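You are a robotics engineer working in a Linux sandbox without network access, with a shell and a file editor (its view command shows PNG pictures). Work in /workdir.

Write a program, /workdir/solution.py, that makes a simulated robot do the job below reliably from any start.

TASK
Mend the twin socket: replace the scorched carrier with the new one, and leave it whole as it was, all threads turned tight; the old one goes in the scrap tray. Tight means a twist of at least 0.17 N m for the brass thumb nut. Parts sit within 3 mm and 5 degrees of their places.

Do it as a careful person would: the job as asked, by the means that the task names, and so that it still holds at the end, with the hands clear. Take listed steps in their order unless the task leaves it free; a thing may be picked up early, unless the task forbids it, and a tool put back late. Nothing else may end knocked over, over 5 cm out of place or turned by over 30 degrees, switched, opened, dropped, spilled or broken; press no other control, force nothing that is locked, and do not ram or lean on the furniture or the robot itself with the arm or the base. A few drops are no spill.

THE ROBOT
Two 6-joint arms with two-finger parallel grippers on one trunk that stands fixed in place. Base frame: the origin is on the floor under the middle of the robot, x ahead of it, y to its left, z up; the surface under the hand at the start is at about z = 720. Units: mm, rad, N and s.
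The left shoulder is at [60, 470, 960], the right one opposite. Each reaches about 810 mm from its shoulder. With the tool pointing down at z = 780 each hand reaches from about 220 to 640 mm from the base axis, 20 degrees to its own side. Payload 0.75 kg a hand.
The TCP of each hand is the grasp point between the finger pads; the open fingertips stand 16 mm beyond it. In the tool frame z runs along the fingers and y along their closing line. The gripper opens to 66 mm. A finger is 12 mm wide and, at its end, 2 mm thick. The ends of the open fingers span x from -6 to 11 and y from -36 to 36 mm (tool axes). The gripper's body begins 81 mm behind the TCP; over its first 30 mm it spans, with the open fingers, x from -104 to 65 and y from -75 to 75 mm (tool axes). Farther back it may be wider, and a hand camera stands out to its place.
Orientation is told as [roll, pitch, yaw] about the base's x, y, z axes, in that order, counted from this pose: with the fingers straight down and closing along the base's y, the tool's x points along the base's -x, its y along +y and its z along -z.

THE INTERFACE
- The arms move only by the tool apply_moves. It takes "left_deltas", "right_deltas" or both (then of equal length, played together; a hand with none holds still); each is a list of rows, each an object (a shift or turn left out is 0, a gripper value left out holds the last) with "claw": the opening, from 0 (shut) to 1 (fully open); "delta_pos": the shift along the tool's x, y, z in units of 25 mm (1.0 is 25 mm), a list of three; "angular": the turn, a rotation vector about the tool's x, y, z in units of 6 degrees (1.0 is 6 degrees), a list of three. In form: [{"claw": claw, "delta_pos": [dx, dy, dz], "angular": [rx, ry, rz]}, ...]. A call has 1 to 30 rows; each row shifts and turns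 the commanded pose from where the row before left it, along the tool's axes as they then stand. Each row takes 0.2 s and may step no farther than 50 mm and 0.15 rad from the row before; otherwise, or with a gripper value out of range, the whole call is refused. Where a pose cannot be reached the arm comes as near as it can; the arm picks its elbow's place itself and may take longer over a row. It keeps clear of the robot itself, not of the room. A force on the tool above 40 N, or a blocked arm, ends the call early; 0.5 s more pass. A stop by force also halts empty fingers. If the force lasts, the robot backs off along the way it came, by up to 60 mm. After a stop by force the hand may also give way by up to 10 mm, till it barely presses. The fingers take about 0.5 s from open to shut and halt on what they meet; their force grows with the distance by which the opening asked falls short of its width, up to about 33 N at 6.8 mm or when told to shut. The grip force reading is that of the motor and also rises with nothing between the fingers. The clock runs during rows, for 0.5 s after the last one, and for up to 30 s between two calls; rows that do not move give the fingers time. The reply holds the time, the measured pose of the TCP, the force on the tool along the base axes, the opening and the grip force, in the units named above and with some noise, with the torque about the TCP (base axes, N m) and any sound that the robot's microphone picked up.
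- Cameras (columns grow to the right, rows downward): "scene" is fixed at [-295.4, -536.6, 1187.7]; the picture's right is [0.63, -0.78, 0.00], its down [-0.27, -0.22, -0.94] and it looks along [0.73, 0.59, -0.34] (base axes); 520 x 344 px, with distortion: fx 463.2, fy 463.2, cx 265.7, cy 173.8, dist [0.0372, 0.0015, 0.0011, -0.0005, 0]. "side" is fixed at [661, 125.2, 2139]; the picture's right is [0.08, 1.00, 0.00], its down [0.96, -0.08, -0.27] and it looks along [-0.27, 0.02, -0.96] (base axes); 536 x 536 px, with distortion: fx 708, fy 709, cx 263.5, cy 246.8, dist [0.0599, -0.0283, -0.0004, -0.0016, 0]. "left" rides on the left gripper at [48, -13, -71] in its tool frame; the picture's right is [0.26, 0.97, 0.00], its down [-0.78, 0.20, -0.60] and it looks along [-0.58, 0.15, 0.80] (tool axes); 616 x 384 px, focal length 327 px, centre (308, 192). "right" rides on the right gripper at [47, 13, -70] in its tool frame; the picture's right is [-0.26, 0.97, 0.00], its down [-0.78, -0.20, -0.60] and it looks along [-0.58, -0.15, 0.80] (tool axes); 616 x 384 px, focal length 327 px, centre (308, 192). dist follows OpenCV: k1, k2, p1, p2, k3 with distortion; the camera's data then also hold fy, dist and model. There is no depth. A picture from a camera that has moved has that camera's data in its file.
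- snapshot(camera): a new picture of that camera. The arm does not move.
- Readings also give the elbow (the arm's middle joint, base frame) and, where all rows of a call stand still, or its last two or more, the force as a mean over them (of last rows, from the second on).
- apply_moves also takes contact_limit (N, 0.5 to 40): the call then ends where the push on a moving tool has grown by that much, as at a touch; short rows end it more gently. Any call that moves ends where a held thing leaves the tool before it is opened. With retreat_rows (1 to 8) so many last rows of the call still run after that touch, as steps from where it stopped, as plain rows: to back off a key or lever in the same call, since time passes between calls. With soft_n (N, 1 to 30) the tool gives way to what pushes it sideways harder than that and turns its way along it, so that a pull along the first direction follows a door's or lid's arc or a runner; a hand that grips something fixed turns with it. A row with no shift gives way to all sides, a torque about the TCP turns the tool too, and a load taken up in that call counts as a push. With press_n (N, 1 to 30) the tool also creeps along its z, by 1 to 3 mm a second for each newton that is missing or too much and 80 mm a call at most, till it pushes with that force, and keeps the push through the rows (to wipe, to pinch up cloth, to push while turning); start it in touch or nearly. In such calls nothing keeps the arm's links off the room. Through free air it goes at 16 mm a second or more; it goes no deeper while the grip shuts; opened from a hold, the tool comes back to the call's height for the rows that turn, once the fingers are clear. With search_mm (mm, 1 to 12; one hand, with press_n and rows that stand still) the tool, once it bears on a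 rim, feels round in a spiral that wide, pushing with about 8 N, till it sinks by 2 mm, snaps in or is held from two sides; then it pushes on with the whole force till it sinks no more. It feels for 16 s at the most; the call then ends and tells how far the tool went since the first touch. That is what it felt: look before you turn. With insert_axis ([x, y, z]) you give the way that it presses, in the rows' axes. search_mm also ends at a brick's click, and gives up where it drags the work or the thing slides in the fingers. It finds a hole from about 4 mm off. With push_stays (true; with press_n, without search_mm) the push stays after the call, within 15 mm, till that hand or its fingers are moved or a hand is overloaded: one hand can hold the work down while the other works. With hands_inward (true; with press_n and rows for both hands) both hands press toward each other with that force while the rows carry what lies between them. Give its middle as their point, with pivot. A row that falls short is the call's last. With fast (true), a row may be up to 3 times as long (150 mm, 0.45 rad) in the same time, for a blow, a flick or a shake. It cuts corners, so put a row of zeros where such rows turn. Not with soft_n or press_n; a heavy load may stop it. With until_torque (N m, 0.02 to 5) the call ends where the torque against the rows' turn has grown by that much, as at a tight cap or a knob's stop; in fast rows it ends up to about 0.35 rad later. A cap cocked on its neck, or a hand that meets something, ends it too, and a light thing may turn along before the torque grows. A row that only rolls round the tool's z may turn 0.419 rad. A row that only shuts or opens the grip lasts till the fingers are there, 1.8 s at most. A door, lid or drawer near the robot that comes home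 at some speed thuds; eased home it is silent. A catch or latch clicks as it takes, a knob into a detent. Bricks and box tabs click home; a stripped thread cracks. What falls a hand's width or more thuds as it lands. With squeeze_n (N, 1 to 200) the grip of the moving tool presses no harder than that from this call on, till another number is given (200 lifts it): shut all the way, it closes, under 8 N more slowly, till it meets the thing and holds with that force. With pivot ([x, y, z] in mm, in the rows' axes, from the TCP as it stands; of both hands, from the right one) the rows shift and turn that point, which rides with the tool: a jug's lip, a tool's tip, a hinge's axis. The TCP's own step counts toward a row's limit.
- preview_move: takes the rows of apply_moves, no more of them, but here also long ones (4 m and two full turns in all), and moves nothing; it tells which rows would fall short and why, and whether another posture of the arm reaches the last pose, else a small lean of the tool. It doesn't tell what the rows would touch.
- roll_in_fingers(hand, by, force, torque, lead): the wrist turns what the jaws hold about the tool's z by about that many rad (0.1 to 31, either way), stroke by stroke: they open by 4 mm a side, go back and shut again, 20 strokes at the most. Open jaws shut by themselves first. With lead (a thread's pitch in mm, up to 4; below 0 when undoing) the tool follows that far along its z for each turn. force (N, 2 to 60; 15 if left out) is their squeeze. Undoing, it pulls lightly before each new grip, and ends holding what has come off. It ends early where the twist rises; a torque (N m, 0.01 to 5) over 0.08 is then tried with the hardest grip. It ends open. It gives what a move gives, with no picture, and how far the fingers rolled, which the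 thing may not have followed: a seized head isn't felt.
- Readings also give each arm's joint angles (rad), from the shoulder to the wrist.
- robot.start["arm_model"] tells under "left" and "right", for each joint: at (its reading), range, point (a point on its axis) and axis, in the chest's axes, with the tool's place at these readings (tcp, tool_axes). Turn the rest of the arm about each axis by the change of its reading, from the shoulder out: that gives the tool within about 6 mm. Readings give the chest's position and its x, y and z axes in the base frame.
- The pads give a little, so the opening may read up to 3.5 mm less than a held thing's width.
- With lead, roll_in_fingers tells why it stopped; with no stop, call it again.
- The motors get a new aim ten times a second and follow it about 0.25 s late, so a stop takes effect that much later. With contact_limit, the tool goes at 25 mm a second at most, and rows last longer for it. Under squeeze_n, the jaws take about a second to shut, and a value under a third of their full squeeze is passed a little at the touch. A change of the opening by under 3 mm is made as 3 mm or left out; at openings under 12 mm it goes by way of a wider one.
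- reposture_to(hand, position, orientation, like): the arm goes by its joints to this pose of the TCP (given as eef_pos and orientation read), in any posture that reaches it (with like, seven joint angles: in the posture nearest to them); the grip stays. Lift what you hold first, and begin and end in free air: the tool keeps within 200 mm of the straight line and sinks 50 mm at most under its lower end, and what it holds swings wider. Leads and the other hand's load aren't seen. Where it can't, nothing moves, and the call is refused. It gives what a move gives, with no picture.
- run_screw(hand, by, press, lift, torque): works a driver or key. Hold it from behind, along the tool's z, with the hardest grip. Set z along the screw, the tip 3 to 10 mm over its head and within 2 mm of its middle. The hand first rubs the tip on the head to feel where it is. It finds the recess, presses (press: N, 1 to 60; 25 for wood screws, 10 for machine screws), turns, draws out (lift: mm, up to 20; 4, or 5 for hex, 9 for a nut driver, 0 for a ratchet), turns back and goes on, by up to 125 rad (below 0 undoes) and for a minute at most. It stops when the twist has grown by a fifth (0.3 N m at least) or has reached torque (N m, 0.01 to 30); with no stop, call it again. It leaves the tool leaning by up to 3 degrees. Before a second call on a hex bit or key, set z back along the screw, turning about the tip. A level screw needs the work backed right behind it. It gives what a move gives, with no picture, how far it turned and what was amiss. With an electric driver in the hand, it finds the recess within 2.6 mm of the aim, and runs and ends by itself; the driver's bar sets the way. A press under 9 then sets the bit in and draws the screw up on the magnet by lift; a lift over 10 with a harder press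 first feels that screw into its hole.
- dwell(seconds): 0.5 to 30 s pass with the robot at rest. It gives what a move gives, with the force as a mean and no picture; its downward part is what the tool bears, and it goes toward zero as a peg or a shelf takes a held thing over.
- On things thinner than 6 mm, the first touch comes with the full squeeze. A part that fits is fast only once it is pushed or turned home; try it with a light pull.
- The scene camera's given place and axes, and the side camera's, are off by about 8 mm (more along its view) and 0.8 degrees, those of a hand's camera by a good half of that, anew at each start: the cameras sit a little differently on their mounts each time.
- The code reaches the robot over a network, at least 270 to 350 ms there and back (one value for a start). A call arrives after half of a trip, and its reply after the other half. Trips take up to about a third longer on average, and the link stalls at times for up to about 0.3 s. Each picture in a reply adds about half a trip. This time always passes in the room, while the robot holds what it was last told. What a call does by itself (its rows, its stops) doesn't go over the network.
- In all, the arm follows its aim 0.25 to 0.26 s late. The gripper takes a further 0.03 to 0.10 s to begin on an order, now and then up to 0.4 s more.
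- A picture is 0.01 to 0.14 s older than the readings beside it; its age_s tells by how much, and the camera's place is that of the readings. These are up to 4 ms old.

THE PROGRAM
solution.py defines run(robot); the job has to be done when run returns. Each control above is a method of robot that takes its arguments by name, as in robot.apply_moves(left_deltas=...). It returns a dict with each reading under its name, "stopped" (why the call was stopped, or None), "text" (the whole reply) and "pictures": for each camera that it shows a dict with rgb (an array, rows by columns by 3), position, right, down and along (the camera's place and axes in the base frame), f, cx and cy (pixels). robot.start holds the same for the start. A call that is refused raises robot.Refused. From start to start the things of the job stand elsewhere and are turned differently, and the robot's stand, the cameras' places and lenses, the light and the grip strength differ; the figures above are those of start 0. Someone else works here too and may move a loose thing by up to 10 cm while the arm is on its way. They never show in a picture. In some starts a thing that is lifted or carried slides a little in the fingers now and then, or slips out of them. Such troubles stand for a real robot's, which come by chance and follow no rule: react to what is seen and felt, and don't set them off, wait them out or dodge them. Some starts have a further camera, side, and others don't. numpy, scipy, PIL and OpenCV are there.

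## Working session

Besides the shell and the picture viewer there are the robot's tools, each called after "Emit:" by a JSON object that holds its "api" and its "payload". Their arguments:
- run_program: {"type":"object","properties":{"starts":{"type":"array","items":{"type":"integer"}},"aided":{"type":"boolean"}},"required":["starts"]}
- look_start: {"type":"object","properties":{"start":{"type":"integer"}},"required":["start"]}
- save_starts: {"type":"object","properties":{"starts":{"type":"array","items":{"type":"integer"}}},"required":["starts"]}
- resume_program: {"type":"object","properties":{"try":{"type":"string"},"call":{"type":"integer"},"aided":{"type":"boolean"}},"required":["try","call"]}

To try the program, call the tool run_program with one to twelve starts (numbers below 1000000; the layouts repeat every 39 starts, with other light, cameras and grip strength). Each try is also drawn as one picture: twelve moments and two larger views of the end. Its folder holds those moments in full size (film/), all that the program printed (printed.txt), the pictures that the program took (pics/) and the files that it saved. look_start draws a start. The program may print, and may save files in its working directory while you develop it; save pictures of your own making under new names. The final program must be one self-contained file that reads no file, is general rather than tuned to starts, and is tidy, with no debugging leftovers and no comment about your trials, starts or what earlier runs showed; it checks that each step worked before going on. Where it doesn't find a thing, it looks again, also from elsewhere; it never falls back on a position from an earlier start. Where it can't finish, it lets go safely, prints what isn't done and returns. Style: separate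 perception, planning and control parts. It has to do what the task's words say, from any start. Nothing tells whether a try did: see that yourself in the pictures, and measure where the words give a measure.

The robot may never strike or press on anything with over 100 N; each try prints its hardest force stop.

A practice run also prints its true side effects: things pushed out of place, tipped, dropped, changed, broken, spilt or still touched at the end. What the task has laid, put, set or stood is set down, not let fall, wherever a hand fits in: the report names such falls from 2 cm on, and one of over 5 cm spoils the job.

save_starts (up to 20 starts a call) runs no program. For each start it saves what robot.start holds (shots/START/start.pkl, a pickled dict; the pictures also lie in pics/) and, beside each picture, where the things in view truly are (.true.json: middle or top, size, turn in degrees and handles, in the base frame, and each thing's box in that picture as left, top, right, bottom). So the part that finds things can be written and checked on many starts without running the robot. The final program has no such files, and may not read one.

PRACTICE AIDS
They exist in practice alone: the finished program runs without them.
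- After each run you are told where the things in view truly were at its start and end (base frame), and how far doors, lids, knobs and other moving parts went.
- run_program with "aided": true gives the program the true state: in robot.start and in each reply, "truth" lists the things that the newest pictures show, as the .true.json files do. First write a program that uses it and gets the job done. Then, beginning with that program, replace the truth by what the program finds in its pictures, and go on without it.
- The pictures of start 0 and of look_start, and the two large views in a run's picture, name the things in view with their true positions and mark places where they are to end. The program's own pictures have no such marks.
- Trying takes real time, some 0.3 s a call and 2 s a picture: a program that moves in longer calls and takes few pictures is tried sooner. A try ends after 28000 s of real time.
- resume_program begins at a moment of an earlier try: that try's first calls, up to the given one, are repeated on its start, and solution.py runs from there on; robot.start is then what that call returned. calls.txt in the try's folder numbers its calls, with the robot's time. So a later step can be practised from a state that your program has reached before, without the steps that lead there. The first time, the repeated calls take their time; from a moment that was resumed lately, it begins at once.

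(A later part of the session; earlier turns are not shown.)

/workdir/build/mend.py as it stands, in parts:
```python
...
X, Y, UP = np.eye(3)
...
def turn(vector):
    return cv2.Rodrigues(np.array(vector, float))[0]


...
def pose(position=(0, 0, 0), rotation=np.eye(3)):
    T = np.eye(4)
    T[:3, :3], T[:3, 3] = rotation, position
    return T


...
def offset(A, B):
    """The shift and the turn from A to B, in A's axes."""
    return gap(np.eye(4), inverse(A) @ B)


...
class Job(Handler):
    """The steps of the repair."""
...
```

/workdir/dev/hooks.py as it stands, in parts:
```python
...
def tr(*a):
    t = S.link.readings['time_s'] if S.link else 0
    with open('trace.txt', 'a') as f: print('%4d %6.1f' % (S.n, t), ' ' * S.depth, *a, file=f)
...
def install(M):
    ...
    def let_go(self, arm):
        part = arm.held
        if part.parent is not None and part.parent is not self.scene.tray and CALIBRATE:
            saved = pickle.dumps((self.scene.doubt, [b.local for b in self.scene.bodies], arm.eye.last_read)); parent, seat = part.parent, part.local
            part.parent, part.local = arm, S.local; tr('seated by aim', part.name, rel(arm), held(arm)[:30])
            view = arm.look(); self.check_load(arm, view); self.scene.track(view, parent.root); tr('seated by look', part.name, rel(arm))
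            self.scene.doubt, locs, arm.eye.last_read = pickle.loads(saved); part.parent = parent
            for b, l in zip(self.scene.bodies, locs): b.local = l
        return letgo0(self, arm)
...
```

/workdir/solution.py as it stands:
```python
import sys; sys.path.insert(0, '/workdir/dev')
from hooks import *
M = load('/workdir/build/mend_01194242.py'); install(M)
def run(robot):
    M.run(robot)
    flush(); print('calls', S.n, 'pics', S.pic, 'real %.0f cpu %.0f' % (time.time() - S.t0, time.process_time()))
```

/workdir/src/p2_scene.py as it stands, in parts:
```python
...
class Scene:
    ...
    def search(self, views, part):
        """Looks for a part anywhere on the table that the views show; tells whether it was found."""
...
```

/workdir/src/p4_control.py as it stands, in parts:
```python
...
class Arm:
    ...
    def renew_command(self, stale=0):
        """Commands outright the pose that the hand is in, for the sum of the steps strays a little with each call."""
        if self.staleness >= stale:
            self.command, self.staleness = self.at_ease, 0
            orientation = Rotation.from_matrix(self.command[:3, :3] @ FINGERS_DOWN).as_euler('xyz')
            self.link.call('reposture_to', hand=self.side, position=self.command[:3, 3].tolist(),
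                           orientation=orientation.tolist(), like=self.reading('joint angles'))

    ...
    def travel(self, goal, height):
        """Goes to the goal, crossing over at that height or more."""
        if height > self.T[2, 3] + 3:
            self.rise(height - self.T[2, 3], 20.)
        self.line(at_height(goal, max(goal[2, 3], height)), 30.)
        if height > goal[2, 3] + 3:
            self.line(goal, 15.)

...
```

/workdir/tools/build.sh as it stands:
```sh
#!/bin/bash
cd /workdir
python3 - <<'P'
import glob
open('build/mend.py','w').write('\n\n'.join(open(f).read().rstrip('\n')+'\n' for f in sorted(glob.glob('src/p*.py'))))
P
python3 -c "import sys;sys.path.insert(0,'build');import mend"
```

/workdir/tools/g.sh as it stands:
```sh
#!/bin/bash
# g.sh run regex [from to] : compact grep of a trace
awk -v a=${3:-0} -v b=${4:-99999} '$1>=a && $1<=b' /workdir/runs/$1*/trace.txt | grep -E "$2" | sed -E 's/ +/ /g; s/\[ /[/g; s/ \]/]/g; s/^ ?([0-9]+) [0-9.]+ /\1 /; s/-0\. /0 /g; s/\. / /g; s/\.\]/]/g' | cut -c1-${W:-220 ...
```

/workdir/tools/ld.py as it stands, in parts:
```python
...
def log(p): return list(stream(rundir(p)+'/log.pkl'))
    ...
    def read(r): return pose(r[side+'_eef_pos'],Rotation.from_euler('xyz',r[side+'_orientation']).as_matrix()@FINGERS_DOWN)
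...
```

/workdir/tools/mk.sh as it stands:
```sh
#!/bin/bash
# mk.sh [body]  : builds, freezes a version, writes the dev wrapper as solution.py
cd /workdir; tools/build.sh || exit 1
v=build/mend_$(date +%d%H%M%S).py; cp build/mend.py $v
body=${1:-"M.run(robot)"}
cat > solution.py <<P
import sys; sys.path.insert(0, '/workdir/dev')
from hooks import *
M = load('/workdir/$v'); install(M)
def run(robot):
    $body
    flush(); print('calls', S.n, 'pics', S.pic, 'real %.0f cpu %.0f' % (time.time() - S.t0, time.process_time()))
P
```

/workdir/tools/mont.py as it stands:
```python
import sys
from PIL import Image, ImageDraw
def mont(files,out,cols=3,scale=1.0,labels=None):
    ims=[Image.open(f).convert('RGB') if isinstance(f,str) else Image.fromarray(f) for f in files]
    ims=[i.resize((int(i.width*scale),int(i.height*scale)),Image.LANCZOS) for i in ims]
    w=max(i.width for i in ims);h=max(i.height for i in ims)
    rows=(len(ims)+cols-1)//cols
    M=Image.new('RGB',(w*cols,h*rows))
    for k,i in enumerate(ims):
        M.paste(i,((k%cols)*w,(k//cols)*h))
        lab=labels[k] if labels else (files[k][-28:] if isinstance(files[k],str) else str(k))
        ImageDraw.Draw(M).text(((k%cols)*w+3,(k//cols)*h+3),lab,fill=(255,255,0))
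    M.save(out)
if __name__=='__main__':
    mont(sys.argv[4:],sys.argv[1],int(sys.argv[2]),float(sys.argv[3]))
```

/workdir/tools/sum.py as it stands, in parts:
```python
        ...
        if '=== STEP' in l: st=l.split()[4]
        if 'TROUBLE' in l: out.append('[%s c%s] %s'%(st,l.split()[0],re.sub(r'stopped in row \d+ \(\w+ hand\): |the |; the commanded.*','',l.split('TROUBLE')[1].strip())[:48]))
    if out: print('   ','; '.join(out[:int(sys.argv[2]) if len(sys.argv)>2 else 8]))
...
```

```bash
cd /workdir; W=150 tools/g.sh 025_start38 'stroke|wrenched|STOP|TROUB|measure thumb' 540 802 | sed -E 's/TRUE //g; s/l at \[[^]]*\]//; s/; the comm.*//; s/measure thumb nut ok [^ ]* d \[[^]]*\]//; s/err.*//; s/stopped in//; s/\(left hand\): the torque.*//; s/ t0//g'
```

```text
540  local [-59.7 0.2 66] [381, 170, 792] y106 
544 stroke 4 False  q7 -2.35 F [0.3 -0.9 -1.2] Mz 0.02 w 36.2 [380, 171, 792] y-157 t [387, 231, 757] y-96
551 stroke 7 False  q7 -2.35 F [-2.8 1.5 -1.4] Mz 0.01 w 36.2 [380, 171, 791] y-65 [387, 230, 757] y-96
555 stroke 4 False  q7 -2.35 F [1.4 -2.3 -1] Mz 0.05 w 36.2 [380, 171, 790] y26 [387, 230, 757] y-97
562 stroke 7 False  q7 -2.35 F [-1.3 1.9 -1.4] Mz -0.05 w 36.2 [379, 171, 789] y116 [386, 231, 757] y-97
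563  local [-60.1 0 63.1] [379, 171, 789] y116 
570 stroke 7 False  q7 -2.35 F [-3.2 3.1 -2.7] Mz 0.05 w 36.2 [379, 170, 789] y-154 t [386, 230, 757] y-97
576 stroke 6 False  q7 -2.36 F [4.5 -3.8 -1] Mz 0.09 w 36.2 [379, 171, 788] y-64 [386, 230, 757] y-97
584 stroke 8 False  q7 -2.36 F [2.5 -2.8 -0.6] Mz 0.08 w 36.2 [378, 171, 787] y26 [386, 230, 757] y-97
595 stroke 11 False  q7 -2.36 F [-5.5 6 -1.6] Mz 0.05 w 36.2 [378, 171, 786] y115 [386, 230, 757] y-97
596  local [-60.1 0.1 60.4] [378, 171, 786] y115 
602 STOP  row 4 
604 stroke 8 True  q7 1.98 F [-1.6 2.1 -0.8] Mz -0.06 w 36.2 [379, 171, 786] y93 [392, 229, 757] y-103 t
623 wrenched 19 0.41 [379, 171, 786] y88 [393, 229, 757] y-103 t
624  local [-59.9 0 60] [379, 171, 786] y88 
639  local [-0.3 -0.2 21.5] [264, 153, 737] y-111 
642  local [-0.4 -0.1 21.5] [402, 288, 814] y-79 t1 
645  local [-0.4 -0.1 21.7] [408, 287, 803] y-79 
657  local [-0.6 0 21.7] [404, 290, 792] y-80 
661  local [59.9 0.3 67.2] [404, 290, 792] y-80 
672  local [59.8 0.3 66.1] [404, 290, 792] y-80 
677 stroke 5 False  q7 -2.36 F [1.3 -1.3 -0.9] Mz 0.00 w 35.5 [404, 292, 792] y10 [392, 233, 757] y-102 t
681 stroke 4 False  q7 -2.35 F [-2.1 0 -0.4] Mz -0.05 w 35.5 [401, 291, 791] y93 [389, 232, 757] y-101 t
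686 stroke 5 False  q7 -2.36 F [-1.7 0.1 -2.1] Mz 0.01 w 36.2 [403, 292, 790] y179 [391, 234, 757] y-102 t
691 stroke 5 False  q7 -2.36 F [-0.8 0.3 -1.6] Mz -0.02 w 36.2 [403, 294, 789] y-92 [391, 235, 757] y-102 t
692  local [60 0 63.1] [403, 294, 789] y-92 
697 stroke 5 False  q7 -2.35 F [-1.1 0.7 -2.4] Mz -0.01 w 36.2 [402, 293, 789] y-2 [390, 235, 757] y-101 t
703 stroke 6 False  q7 -2.35 F [-3.5 2 -0.3] Mz -0.02 w 36.2 [402, 292, 788] y88 [390, 234, 757] y-102 t
710 stroke 7 False  q7 -2.35 F [-2.1 0.1 -1.8] Mz -0.05 w 36.2 [402, 293, 787] y178 [390, 234, 757] y-102 t
718 stroke 8 False  q7 -2.36 F [-2.2 -0.1 -1.6] Mz -0.03 w 36.2 [401, 292, 786] y-91 [387, 234, 757] y-104 t
719  local [60 0 60] [401, 292, 786] y-91 
724 STOP  row 7 
726 stroke 7 True  q7 1.40 F [2 -1.8 -1.7] Mz 0.00 w 36.2 [404, 293, 786] y-146 t [348, 269, 757] y-157 t
739 wrenched 13 0.46 [403, 292, 786] y-149 t [347, 269, 757] y-157 t
743 !!! TROUBLE the socket was not where it had been
753  local [60 0.1 60.1] [403, 292, 786] y-149 
757 STOP  row 4 
759 stroke 6 True  q7 2.17 F [2.2 -2 -0.7] Mz -0.07 w 36.2 [403, 293, 786] y-152 t [345, 276, 757] y-164 t
773 wrenched 14 0.48 [403, 293, 786] y-155 t [345, 276, 757] y-164 t
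774  local [59.9 0.1 60.1] [403, 293, 786] y-155 
786  local [-60 0 59.7] [287, 260, 786] y26 
796 wrenched 10 0.49 [286, 260, 786] y22 [344, 276, 757] y-165 t
797  local [-60.1 0 59.6] [286, 260, 786] y22 
```

```bash
cd /workdir; W=170 tools/g.sh 025_start29 'plan|travel|lower|settle|TROUB' 196 222;  W=170 tools/g.sh 025_start28 'plan|travel|lower|settle|TROUB' 403 467
```

```text
196 plan grasp (0.01,left,[0 0 37]) lean 0
199 travel 3 h 837 left [-1 0.8 -0.9] posture [412.5 0.9 -0.4] l at [225.4 103.1 833] q7 -0.41 F [-1.4 4.2 2.9] Mz -0.01 w 36.3
209 settle 6 left [0 1 -9.3 12.2 4.6 4.1]
218 settle 7 left [-1.2 2.3 -7.5 19.3 5.5 1.5]
219 lower 1 left [1.2 -2.4 32.4 -19.3 -5.5 -1.5] l at [226.7 101 809.4] q7 -0.39 F [-2.1 4.7 3.7] Mz -0.02 w 66.0 
220 !!! TROUBLE the fingers did not get round the cover
220 plan grasp (0.01,left,[0 0 37]) lean 0
222 travel 2 h 837 left [-2.1 1.7 -5.9] posture [417.8 0.9 -0.4] l at [227.6 101.7 837.9] q7 -0.41 F [3.1 -5.9 3.2] Mz 0.06 w 66.0
403 plan grasp (0.06,right,[0 0 21]) lean 0
403 plan grasp (34.44,left,[-4.3 0 20.1]) lean 23
403 plan grasp (2.18,left,[0 0 21]) lean 0
403 plan grasp (2.18,left,[0 0 21]) lean 0
406 travel 3 h 837 left [-1.4 -0.6 0.1] posture [261.2 0.6 -0.1] l at [278.4 358.9 788.9] q7 -0.08 F [3.1 0.2 5.7] Mz -0.13 w 14.1
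415 settle 4 left [-0.3 0.1 -0.2 -8.5 -4.8 -4.9]
418 lower 3 left [-0.8 0.5 -1 -0.8 1.5 3.3] l at [276.8 359.3 740] q7 -0.21 F [-2.9 1.9 5.7] Mz -0.03 w 57.6 
421 settle 3 left [-0.4 0.1 0.2 4.7 -1 1.9]
424 plan parking [264 108 720] 
428 travel 4 h 829 left [0.9 -0.1 1.2] posture [416.1 0.7 1.5] l at [263.8 108.4 759.6] q7 1.53 F [2.1 -2 3.1] Mz 0.00 w 41.7
433 lower 3 left [0.1 -1.7 3 -7.1 -0.4 -3] l at [264.8 106.6 743.8] q7 1.51 F [-3.5 7.7 15.3] Mz -0.12 w 41.7 TRUE [270, 99, 729] y27 t0 err [-5.9 7.2 2.5] -0.8
437 plan grasp (0.07,right,[0 0 21]) lean 0
437 plan grasp (3.30,right,[4.3 0 20.1]) lean 23
437 plan grasp (0.12,left,[0 0 21]) lean 0
439 travel 2 h 837 left [1.2 1.8 0.4] posture [339.8 1.4 0.3] l at [278.8 421.4 999.6] q7 0.30 F [0.7 -1.7 -8.4] Mz 0.08 w 57.6
444 travel 5 h 799 left [0.3 -0.1 -1.3] posture [557.6 0.9 2.1] r at [259.9 104.5 789.5] q7 -2.06 F [0.3 1.2 4.6] Mz -0.14 w 66.0
454 settle 7 left [2.3 -2.4 -28.5 11 -7.5 36.4]
463 settle 7 left [-0.1 -2.3 -29.9 15.7 -5.2 48.7]
464 lower 1 left [-2 2.5 46.3 14.1 6 -24.7] r at [258.3 106.2 786.4] q7 -2.05 F [3.3 21.8 1.2] Mz -0.56 w 57.9 
466 !!! TROUBLE the fingers did not get round the scorched carrier
466 plan grasp (0.02,right,[0 0 21]) lean 0
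466 plan grasp (2.76,right,[4.3 0 20.1]) lean 23
466 plan grasp (0.12,left,[0 0 21]) lean 0
467 travel 1 h 776 left [0.7 2.3 -2.3] posture [550.3 0.9 2.1] r at [259.6 101.4 790.4] q7 -2.07 F [-1.5 0.5 3.7] Mz -0.18 w 57.9
```

```bash
cd /workdir; cat > /tmp/c2.py <<'P'
exec(open('tools/ld.py').read())
import re
for run,a,b in (('025_start29',200,219),('025_start28',446,465)):
  seen=set()
  for n,cc,k,r in log(run):
    if a<=n<=b:
        for l in r['text'].split('\n'):
            if not re.match(r'(left|right)[_ ]|chest|time_s|taken',l) and l[:40] not in seen: print(run,n,l[:250]); seen.add(l[:40])
P
python3 /tmp/c2.py; python3 -c "
from PIL import Image
import glob
a=sorted(glob.glob('/workdir/runs/025_start29/film/*'));print([x.split('/')[-1] for x in a])
b=sorted(glob.glob('/workdir/runs/025_start28/film/*'))
ims=[Image.open(x) for x in (a[9],b[10])];print([i.size for i in ims])
W=sum(i.size[0] for i in ims);m=Image.new('RGB',(W,ims[0].size[1]));x=0
for i in ims: m.paste(i,(x,0));x+=i.size[0]
m.save('/tmp/m.png')"
```

```text
['00_0s.png', '01_25s.png', '02_57s.png', '03_92s.png', '04_116s.png', '05_150s.png', '06_190s.png', '07_237s.png', '08_293s.png', '09_384s.png', '10_475s.png', '11_565s.png']
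[(640, 400), (640, 400)]
```

View /tmp/m.png

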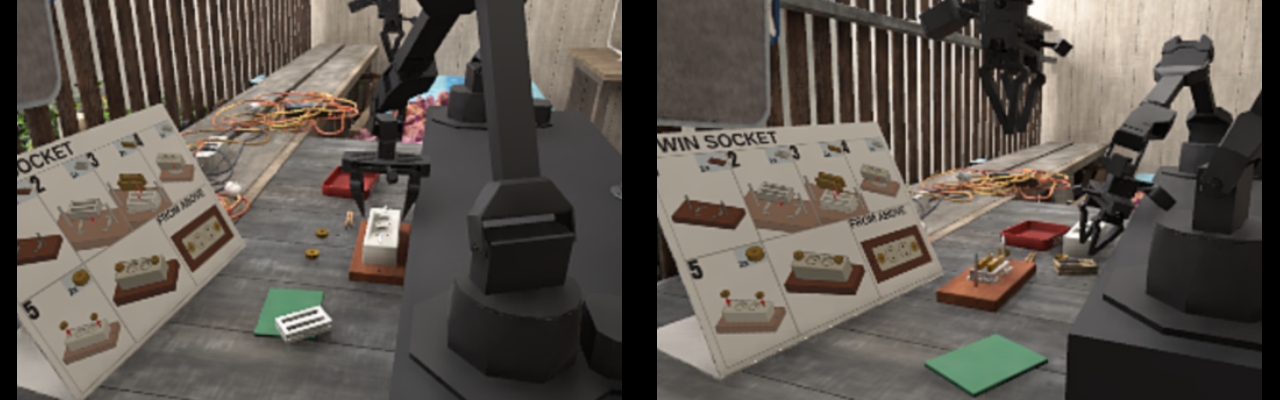

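```bash
cd /workdir; cat > dev/exp4.py <<'P'
from hooks import *
import re
def go(M, robot):
    job = M.Job(robot); arm = job.arms[0]; UP = M.UP
    arm.travel(M.pose((330, 200, 950), M.FINGERS_DOWN), 950); arm.renew_command()
    first = True
    def preview(poses):
        rows = []; c = arm.command
        for T in poses:
            s = M.offset(c, T); rows.append({'delta_pos': (s[:3] / 25).tolist(), 'angular': (s[3:] / np.radians(6)).tolist()}); c = T
        return robot.preview_move(left_deltas=rows)['text']
    for y, yaw, lean in ((150, 0, 0), (150, -90, 0), (150, 90, 0), (150, -45, 0), (150, -135, 0), (150, 180, 0), (330, 0, 0), (330, -90, 0), (40, -90, 0), (150, 0, 20), (150, -90, 20)):
        R = M.turn(UP * np.radians(yaw if yaw != 180 else -179)) @ M.FINGERS_DOWN @ M.turn(M.Y * np.radians(lean)); out = []
        for z in (740, 760, 780, 800, 820, 850):
            xs = np.arange(330, 170, -6)
            t = preview([M.pose((330, y, 900), R)] + [M.pose((x, y, z), R) for x in xs])
            if first: tr(t[:900]); first = False
            m = re.search(r'rows? (\d+)', t)
            out.append('%d:%s' % (z, xs[int(m.group(1)) - 2] if m else '-'))
        tr('EXP', y, yaw, lean, *out)
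P
tools/mk.sh "import exp4; exp4.go(M, robot)"
```

```text
(no output)
```

Emit:
{"api": "run_program", "payload": {"starts": [29], "aided": true}}

```text
start 29: the program ran to its end; ended at 25 s after 69 calls; force stops 0; side effects: none; picture: runs/026_start29/film.png
truly, at the start (base frame, mm): socket block middle [223.0, 104.0, 757.0], turned -91.0 degrees; new carrier middle [317.0, 350.0, 734.0], turned -142.0 degrees; socket cover middle [223.0, 104.0, 760.0], turned -91.0 degrees; brass thumb nut middle [223.0, 164.0, 786.0], turned -91.0 degrees; brass thumb nut middle [222.0, 44.0, 786.0], turned -91.0 degrees; scrap tray top [336.0, -207.0, 724.0], turned -97.0 degrees; spares board middle [347.0, 311.0, 723.0], turned -85.0 degrees; leaflet middle [611.0, 319.0, 853.0], turned -99.0 degrees; clothes peg middle [310.0, -20.0, 725.0], turned -85.0 degrees; scrap tray middle [336.0, -207.0, 734.0], turned -97.0 degrees; cream plug of the power strip middle [585.0, -85.0, 743.0], turned -139.0 degrees
truly, at the end (base frame, mm): socket block middle [223.0, 104.0, 757.0], turned -91.0 degrees; new carrier middle [317.0, 350.0, 734.0], turned -142.0 degrees; socket cover middle [223.0, 104.0, 760.0], turned -91.0 degrees; brass thumb nut middle [223.0, 164.0, 786.0], turned -91.0 degrees; brass thumb nut middle [222.0, 44.0, 786.0], turned -91.0 degrees; scrap tray top [336.0, -207.0, 724.0], turned -97.0 degrees; spares board middle [347.0, 311.0, 723.0], turned -85.0 degrees; clothes peg middle [310.0, -20.0, 725.0], turned -85.0 degrees; scrap tray middle [336.0, -207.0, 734.0], turned -97.0 degrees; leaflet middle [611.0, 319.0, 853.0], turned -99.0 degrees; cream plug of the power strip middle [585.0, -85.0, 743.0],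 turned -139.0 degrees
calls 3 pics 0 real 25 cpu 1
```

```bash
cd /workdir; cut -c1-400 runs/026_start29/trace.txt
```

```text
   2    3.5  travel 2 h 950 left [-0.1  0.2 -0.8] posture [426.1   1.2   0.8] l at [330.1 199.8 950.8] q7 0.78 F [10.5 -8.9  0.2] Mz -0.08 w 66.0
   3    4.5  left hand would fall short: row 17, 18, 19, 20, 21, 22, 23, 24, 25, 26, 27, 28 (row 17: the arm would meet the robot's body; short by 3.0 mm and 0.0 rad; no clear posture reaches the last pose from here)
   3    4.5  EXP 150 0 0 740:240 760:234 780:198 800:192 820:186 850:180
   3    4.5  EXP 150 -90 0 740:246 760:246 780:234 800:228 820:222 850:210
   3    4.5  EXP 150 90 0 740:246 760:246 780:234 800:228 820:222 850:210
   3    4.5  EXP 150 -45 0 740:234 760:234 780:234 800:222 820:216 850:204
   3    4.5  EXP 150 -135 0 740:258 760:234 780:234 800:228 820:216 850:198
   3    4.5  EXP 150 180 0 740:276 760:198 780:198 800:192 820:186 850:174
   3    4.5  EXP 330 0 0 740:234 760:228 780:198 800:192 820:186 850:180
   3    4.5  EXP 330 -90 0 740:246 760:246 780:234 800:228 820:222 850:210
   3    4.5  EXP 40 -90 0 740:246 760:246 780:234 800:228 820:222 850:210
   3    4.5  EXP 150 0 20 740:204 760:180 780:186 800:186 820:186 850:180
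   3    4.5  EXP 150 -90 20 740:246 760:246 780:234 800:228 820:222 850:210
```

```bash
cd /workdir; python3 - <<'P'
import re
s=open('summ.txt').read().split('== ')[1:]
out=[]
for b in s:
    n=int(b.split()[0])
    def g(name):
        m=re.search(name+r' \[([-\d.]+), ([-\d.]+), ([-\d.]+)\] \[[^]]*\] ([-\d.]+) (\d+)',b); return tuple(int(float(m.group(i))) for i in (1,2,4)) if m else None
    out.append((g('socket block'),n,g('new carrier'),g('scrap tray'),g('leaflet')))
for o in sorted(out): print(o[1],*[','.join(map(str,x)) if x else '-' for x in (o[0],o[2],o[3],o[4])],end=' | ')
P
```

```text
29 223,104,-91 317,350,-142 336,-207,-97 611,319,-99 | 26 274,192,-82 311,462,111 339,-147,-113 554,363,-97 | 17 354,243,-106 402,458,38 432,-79,-98 654,413,-101 | 7 381,194,-73 344,386,-21 413,-138,-72 626,345,-93 | 28 382,238,-94 342,425,37 390,-70,-100 609,408,-101 | 38 387,240,-96 285,412,-1 333,-144,-123 641,472,-97 | 22 390,81,-92 336,438,121 245,-53,-86 614,437,-102 | 12 404,238,-93 379,404,-67 416,-98,-65 694,455,-106 | 15 414,113,-87 251,428,20 287,-134,-124 661,383,-107 | 21 416,135,-99 245,391,-135 341,-233,-84 598,330,-91 | 2 423,219,-109 345,418,94 332,-83,-82 640,522,-92 | 11 425,185,-82 337,458,24 301,-95,-68 637,481,-91 | 20 429,-10,-81 278,311,-153 270,-120,-94 - | 0 429,2,-96 295,258,-101 331,-231,-93 633,353,-96 | 25 431,138,-92 259,449,120 320,-102,-123 530,520,-84 | 6 433,10,-86 262,376,-87 262,-153,-68 563,381,-106 | 34 439,158,-98 296,253,-19 367,-189,-60 - | 23 446,40,-84 270,256,25 358,-189,-56 671,315,-91 | 1 449,162,-93 355,506,-22 264,-130,-63 634,464,-92 | 5 451,-31,-84 277,343,-162 385,-321,-95 - | 31 460,261,-98 310,515,150 364,-91,-71 640,490,-90 | 27 462,76,-78 351,389,-51 351,-178,-79 670,424,-86 | 4 463,-90,-87 301,349,-102 265,-197,-56 - |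 9 467,342,-91 294,327,136 300,-197,-100 682,375,-105 | 10 470,224,-88 306,362,-167 324,-79,-120 640,490,-90 | 16 474,111,-76 383,333,-173 389,-244,-110 673,347,-89 | 8 475,188,-84 362,444,-105 384,-44,-125 686,464,-95 | 36 477,68,-116 385,335,-11 272,-134,-88 - | 24 480,143,-77 358,398,98 364,-114,-56 578,510,-71 | 18 489,298,-87 424,530,-106 517,-92,-108 705,516,-80 | 13 508,183,-102 351,457,84 339,-128,-76 - | 32 521,158,-85 367,326,-59 385,-153,-95 - | 37 525,159,-96 404,404,-19 432,-112,-110 - | 3 526,327,-85 327,463,-143 446,-87,-121 720,444,-92 | 30 533,247,-110 429,461,-41 427,-129,-62 - | 14 537,198,-96 329,237,-108 432,-217,-55 714,294,-91 | 35 570,274,-101 392,524,62 476,-120,-110 - | 33 571,165,-92 355,330,56 417,-148,-121 - | 19 579,228,-72 373,358,-3 371,-29,-89 - | 
```

```bash
cd /workdir; for s in 12 17 38 28; do echo == $s; W=100 tools/g.sh 025_start$s '>insert|dip |stir |seated by look|STOP' | sed -E 's/TRUE.*//; s/>insert [a-z]+ //; s/ \(.*//; s/ \[\.\.\]//; s/seated by look/OK/; s/^[0-9]+ //; s/ Fz [-0-9]+//; s/(dip|stir) \[([^ ]+ [^ ]+ [^ ]+) [^]]*\]/\1 \2/' | tr '\n' '|' | sed 's/|socket/\nsocket/g; s/|new/\nnew/g'; echo; done
```

```text
== 12
socket|dip 0.7 1.3 2.2 |OK new carrier [-0.8 -0.7 -1 -0.2 0.2 0]
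new carrier|dip 0.1 -0.1 8.9 |stir -1 -2 9.1 |stir -1.9 -4.5 9 |dip -0.1 -0.6 9.2 |stir -0.9 -2.1 9.2 |stir -1.5 -2.9 9.3 |dip 1 1.6 4.1 |OK contact bar [0.2 -0.9 0.5 1 -0.1 -0.1]
new carrier|dip 0 -0.7 6.4 |OK contact bar [-0.5 -0.8 -0.1 -0.9 0.6 -0.1]
socket|dip 0.2 0.4 48.9 |dip -0.4 -0.5 24.3 |stir -1.2 -2.3 24.2 |stir 0 -1 19.1 |dip 1.5 0.3 6.2 |OK cover [-0.1 -0.5 1.1 0.2 0 0.4]
socket [.]|dip -0.4 0 9.4 |stir -1.5 0 9.2 |stir -3.8 -0.8 9.4 |dip -1 -0.3 9.3 |stir 2.4 0.6 2.8 |OK thumb nut [1.3 -0.4 1.4 0.1 0.8 0.4]|STOP stopped in row 3|STOP stopped in row 1|STOP stopped in row 3
socket [.]|dip 1.2 0.5 5.9 |stir 1 0.4 1.9 |OK thumb nut [-0.5 0 2 0.1 -0.6 -0.4]|STOP stopped in row 23|STOP stopped in row 2|
== 17
socket|dip -0.3 -0.1 4.4 |stir -0.1 -0.6 1.6 |OK new carrier [0.1 1 0.8 0.3 3 -0]
new carrier|dip 0.7 1.6 5.3 |OK contact bar [0.8 -0.3 -0.4 0.2 0 0.4]
new carrier|dip 1.4 1.3 5.5 |OK contact bar [0.3 -0.6 -0.9 -0.1 0.2 -0.2]
socket|dip 0.9 1.9 50.1 |dip 0.3 -1.6 24.7 |stir -0.4 0.9 20 |dip -0.1 0.4 8.2 |stir -0.8 -1.2 5.4 |OK cover [-1.2 -1 1.3 -0.4 0.3 -0.1]
socket [.]|dip 0.4 -0.5 8.6 |stir 0.4 0.2 3.6 |OK thumb nut [0.8 -0.3 1.1 0 0.4 -0.4]|STOP stopped in row 4
socket [.]|dip -2.7 0.1 10.1 |stir 3.3 0 3.9 |stir 2.1 0.2 1.8 |OK thumb nut [0.6 1.5 2.5 0 1 -0.6]|STOP stopped in row 5|STOP stopped in row 22|STOP stopped in row 3|STOP stopped in row 4|
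== 38
socket|dip 0.7 -0.5 4.8 |stir 0.4 -0.6 4.4 |stir 0.7 -0.2 0.1 |OK new carrier [0.6 0.5 -1 -0.6 -0.3 0.2]
new carrier|dip 1 1.4 4.3 |OK contact bar [0.6 0 -0.3 1 -0.7 -0.3]
new carrier|dip 0.7 0.9 5.2 |OK contact bar [0.1 -0.4 -0.7 -0.2 -0.1 -0]
socket|dip 1.2 1.5 50.2 |dip 0.8 1.2 20.7 |dip 1.2 1.1 6.1 |OK cover [-0.3 0 0.7 0 -0.4 0.2]
socket [.]|dip 1 0 5.8 |OK thumb nut [0.6 -0.2 0.6 0.1 0.5 0.2]|STOP stopped in row 4
socket [.]|dip -0.6 -0.1 9.6 |stir 3.2 -0.2 4 |stir 2.7 -0.5 1.6 |OK thumb nut [0.8 1 1.6 -0.2 1 -0.8]|STOP stopped in row 7|STOP stopped in row 4|
== 28
socket|dip 0.2 -0.4 5 |stir 0.2 0.4 -0.4 |OK new carrier [1 0.9 -0.9 -0.1 0.1 0.1]
new carrier|dip -1.2 -1.8 9.2 |stir 2.1 4.5 2.4 |OK contact bar [-1.3 0 -0.3 1.4 2.5 -0.3]
new carrier|dip -0.8 -0.8 9 |stir 2.3 4 3 |OK contact bar [-1.1 -0.1 -0.2 1.3 1.8 -0.4]|STOP stopped|STOP stopped|
```

```bash
cd /workdir; W=200 tools/g.sh 025_start7 'travel|STOP|TROUB|measure|search|track|look|plan|>' 296 319 | cut -c1-190
```

```text
297 >lift left new carrier
300 look 37 l at [344.8 389.6 757.8] q7 0.12 F [3.6 -1.2 -9.6] Mz -0.04 w 41.2
300 measure new carrier ok 0.87/185 d [1.9 0.2 -10.7 0.4 -0.3 -0] local [-3.8 -0.2 31.6] TRUE [344, 386, 735] y-21 t8 err [-0.5 5.4 -0.6] 0.8
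300 >insert left socket ([0 0 20],[0 0 20])
304 STOP stopped in row 6 (left hand): the held thing left the tool; the commanded pose is now the measured one
305 !!! TROUBLE stopped in row 6 (left hand): the held thing left the tool; the commanded pose is now the measured one
305 >recover
306 >find left new carrier
308 travel 2 h 837 left [0.2 -0.2 -1.6] posture [424 1.2 0.1] l at [351.6 222.1 931.6] q7 0.06 F [10.5 -9.6 1.1] Mz -0.05 w 65.8
309 look 38 l at [351.6 222.1 931.6] q7 0.06 F [10.5 -9.6 1.1] Mz -0.05 w 65.8
309 search new carrier FAIL d [0 0 0 0 0 0] local [386.1 192.8 720] TRUE [386, 181, 754] y-71 t0 err [0.1 11.8 -25.5] -0.8
310 travel 1 h 837 left [-0.1 -0.5 -0.5] posture [397 1.3 0.1] l at [276.3 226.9 980.5] q7 0.06 F [9.5 -7.9 0.3] Mz -0.06 w 65.8
311 look 39 l at [276.3 226.9 980.5] q7 0.06 F [9.5 -7.9 0.3] Mz -0.06 w 65.8
312 travel 1 h 837 left [0.8 -0.1 -0.2] posture [425.9 1.3 0.1] l at [375.9 294.7 980.2] q7 0.07 F [-12.8 5.5 -4.8] Mz 0.01 w 65.8
313 look 40 l at [375.9 294.7 980.2] q7 0.07 F [-12.8 5.5 -4.8] Mz 0.01 w 65.8
315 travel 2 h 837 left [0.2 -1.2 -0.5] posture [512.8 1.4 0.1] l at [384.1 145.8 980.5] q7 0.06 F [-11.3 13.3 -5.3] Mz -0.03 w 65.8
316 look 41 l at [384.1 145.8 980.5] q7 0.06 F [-11.3 13.3 -5.3] Mz -0.03 w 65.8
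316 search new carrier ok 0.78/210 d [-379.3 -97.6 4.6 34.9 -11.6 5.1] local [597.1 -137.2 724.6] TRUE [386, 181, 754] y-71 t0 err [216.2 -317.9 -22.6] 0.5
316 !!! TROUBLE the new carrier has slipped out
316 >recover
316 >fit new carrier socket ([0 0 20],[0 0 20])
316 >fetch new carrier socket ([0 0 20],[0 0 20])
316 plan grasp (0.01,left,[0 0 21]) lean 0
316 plan grasp (1089.62,left,[5.5 0 19.5]) lean 30
316 plan grasp (1054.44,right,[-5.5 0 19.5]) lean 30
316 >park new carrier left
316 plan grasp (1054.44,right,[-5.5 0 19.5]) lean 30
316 >clear_hands
316 >withdraw left
317 travel 1 h 837 left [0 0.5 0.4] posture [331 1.4 0.3] l at [280 422.4 999.6] q7 0.28 F [10 -3 1.9] Mz 0.02 w 65.8
317 >withdraw right
319 travel 2 h 774 left [0.2 -0.4 -1.8] posture [330.6 1.4 -0.2] r at [279.8 -422.7 1001.8] q7 0.17 F [-9.7 -2.8 -4.8] Mz 0.02 w 66.1
```

```bash
cd /workdir && wc -l src/* && cat tools/mk.sh tools/ed.py tools/build.sh && cat src/p0*.py
```

```text
  102 src/p0_geometry.py
  284 src/p1_tracker.py
  353 src/p2_scene.py
  220 src/p3_planning.py
  232 src/p4_control.py
  461 src/p5_job.py
 1652 total
#!/bin/bash
# mk.sh [body]  : builds, freezes a version, writes the dev wrapper as solution.py
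cd /workdir; tools/build.sh || exit 1
v=build/mend_$(date +%d%H%M%S).py; cp build/mend.py $v
body=${1:-"M.run(robot)"}
cat > solution.py <<P
import sys; sys.path.insert(0, '/workdir/dev')
from hooks import *
M = load('/workdir/$v'); install(M)
def run(robot):
    $body
    flush(); print('calls', S.n, 'pics', S.pic, 'real %.0f cpu %.0f' % (time.time() - S.t0, time.process_time()))
P
def sub(path, a, b):
    path=[p for p in __import__('glob').glob('/workdir/src/'+path+'*')][0] if not path.startswith('/') else path
    s=open(path).read(); assert s.count(a)==1,(path,a,s.count(a)); open(path,'w').write(s.replace(a,b))
def put(path, start, end, text):
    """replaces from the line that begins with start up to (not including) the one that begins with end"""
    path=[p for p in __import__('glob').glob('/workdir/src/'+path+'*')][0] if not path.startswith('/') else path
    s=open(path).read(); assert s.count(start)==1,(start,s.count(start)); i=s.index(start)
    j=len(s) if end is None else s.index(end,i+len(start)); open(path,'w').write(s[:i]+text+s[j:])
#!/bin/bash
cd /workdir
python3 - <<'P'
import glob
open('build/mend.py','w').write('\n\n'.join(open(f).read().rstrip('\n')+'\n' for f in sorted(glob.glob('src/p*.py'))))
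P
python3 -c "import sys;sys.path.insert(0,'build');import mend"
"""Mends the twin socket: swaps the scorched carrier for the new one and closes the socket again.

The program has five parts: geometry, perception, planning, control and the job itself.
Lengths are in mm, angles in rad, and poses are 4 x 4 matrices.
"""
import itertools
from functools import partial

import cv2
import numpy as np
from scipy.ndimage import map_coordinates
from scipy.spatial.transform import Rotation

# ======================================================================================
# Geometry
# ======================================================================================

TABLE = 720.
X, Y, UP = np.eye(3)
FINGERS_DOWN = np.diag([-1., 1., -1.])


def turn(vector):
    return cv2.Rodrigues(np.array(vector, float))[0]


def turn_vector(matrix):
    return Rotation.from_matrix(matrix).as_rotvec()


def nearest_turn(matrix):
    u, _, v = np.linalg.svd(matrix)
    return u @ v


def pose(position=(0, 0, 0), rotation=np.eye(3)):
    T = np.eye(4)
    T[:3, :3], T[:3, 3] = rotation, position
    return T


def level(position, yaw=0.):
    return pose(position, turn(UP * yaw))


def yaw_of(T):
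    return np.arctan2(T[1, 0], T[0, 0])


def inverse(T):
    return pose(-T[:3, :3].T @ T[:3, 3], T[:3, :3].T)


def apply(T, points):
    return np.asarray(points) @ T[:3, :3].T + T[:3, 3]


def shifted(T, shift):
    return pose(T[:3, 3] + shift, T[:3, :3])


def gap(A, B):
    """The shift and the turn from A to B, in the base's axes."""
    return np.r_[B[:3, 3] - A[:3, 3], turn_vector(B[:3, :3] @ A[:3, :3].T)]


def stepped(T, step):
    """T moved by a shift and a turn in the base's axes."""
    return pose(T[:3, 3] + step[:3], turn(step[3:]) @ T[:3, :3])


def offset(A, B):
    """The shift and the turn from A to B, in A's axes."""
    return gap(np.eye(4), inverse(A) @ B)


def nudged(T, step):
    """T moved by a shift and a turn in its own axes."""
    return T @ pose(step[:3], turn(step[3:]))


def norm(vector):
    return np.linalg.norm(vector, axis=-1)


def unit(vector):
    return vector / (norm(vector)[..., None] + 1e-12)


def spread(shift, height, tilt, yaw):
    """The covariance of a pose, from its standard deviations in mm and degrees."""
    return np.diag(np.r_[np.broadcast_to(shift, 2), height, np.radians(np.r_[np.broadcast_to(tilt, 2), yaw])] ** 2)


class Trouble(Exception):
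    """A step did not work, but may when tried again."""


class DeadEnd(Exception):
    """The job cannot go on."""
```

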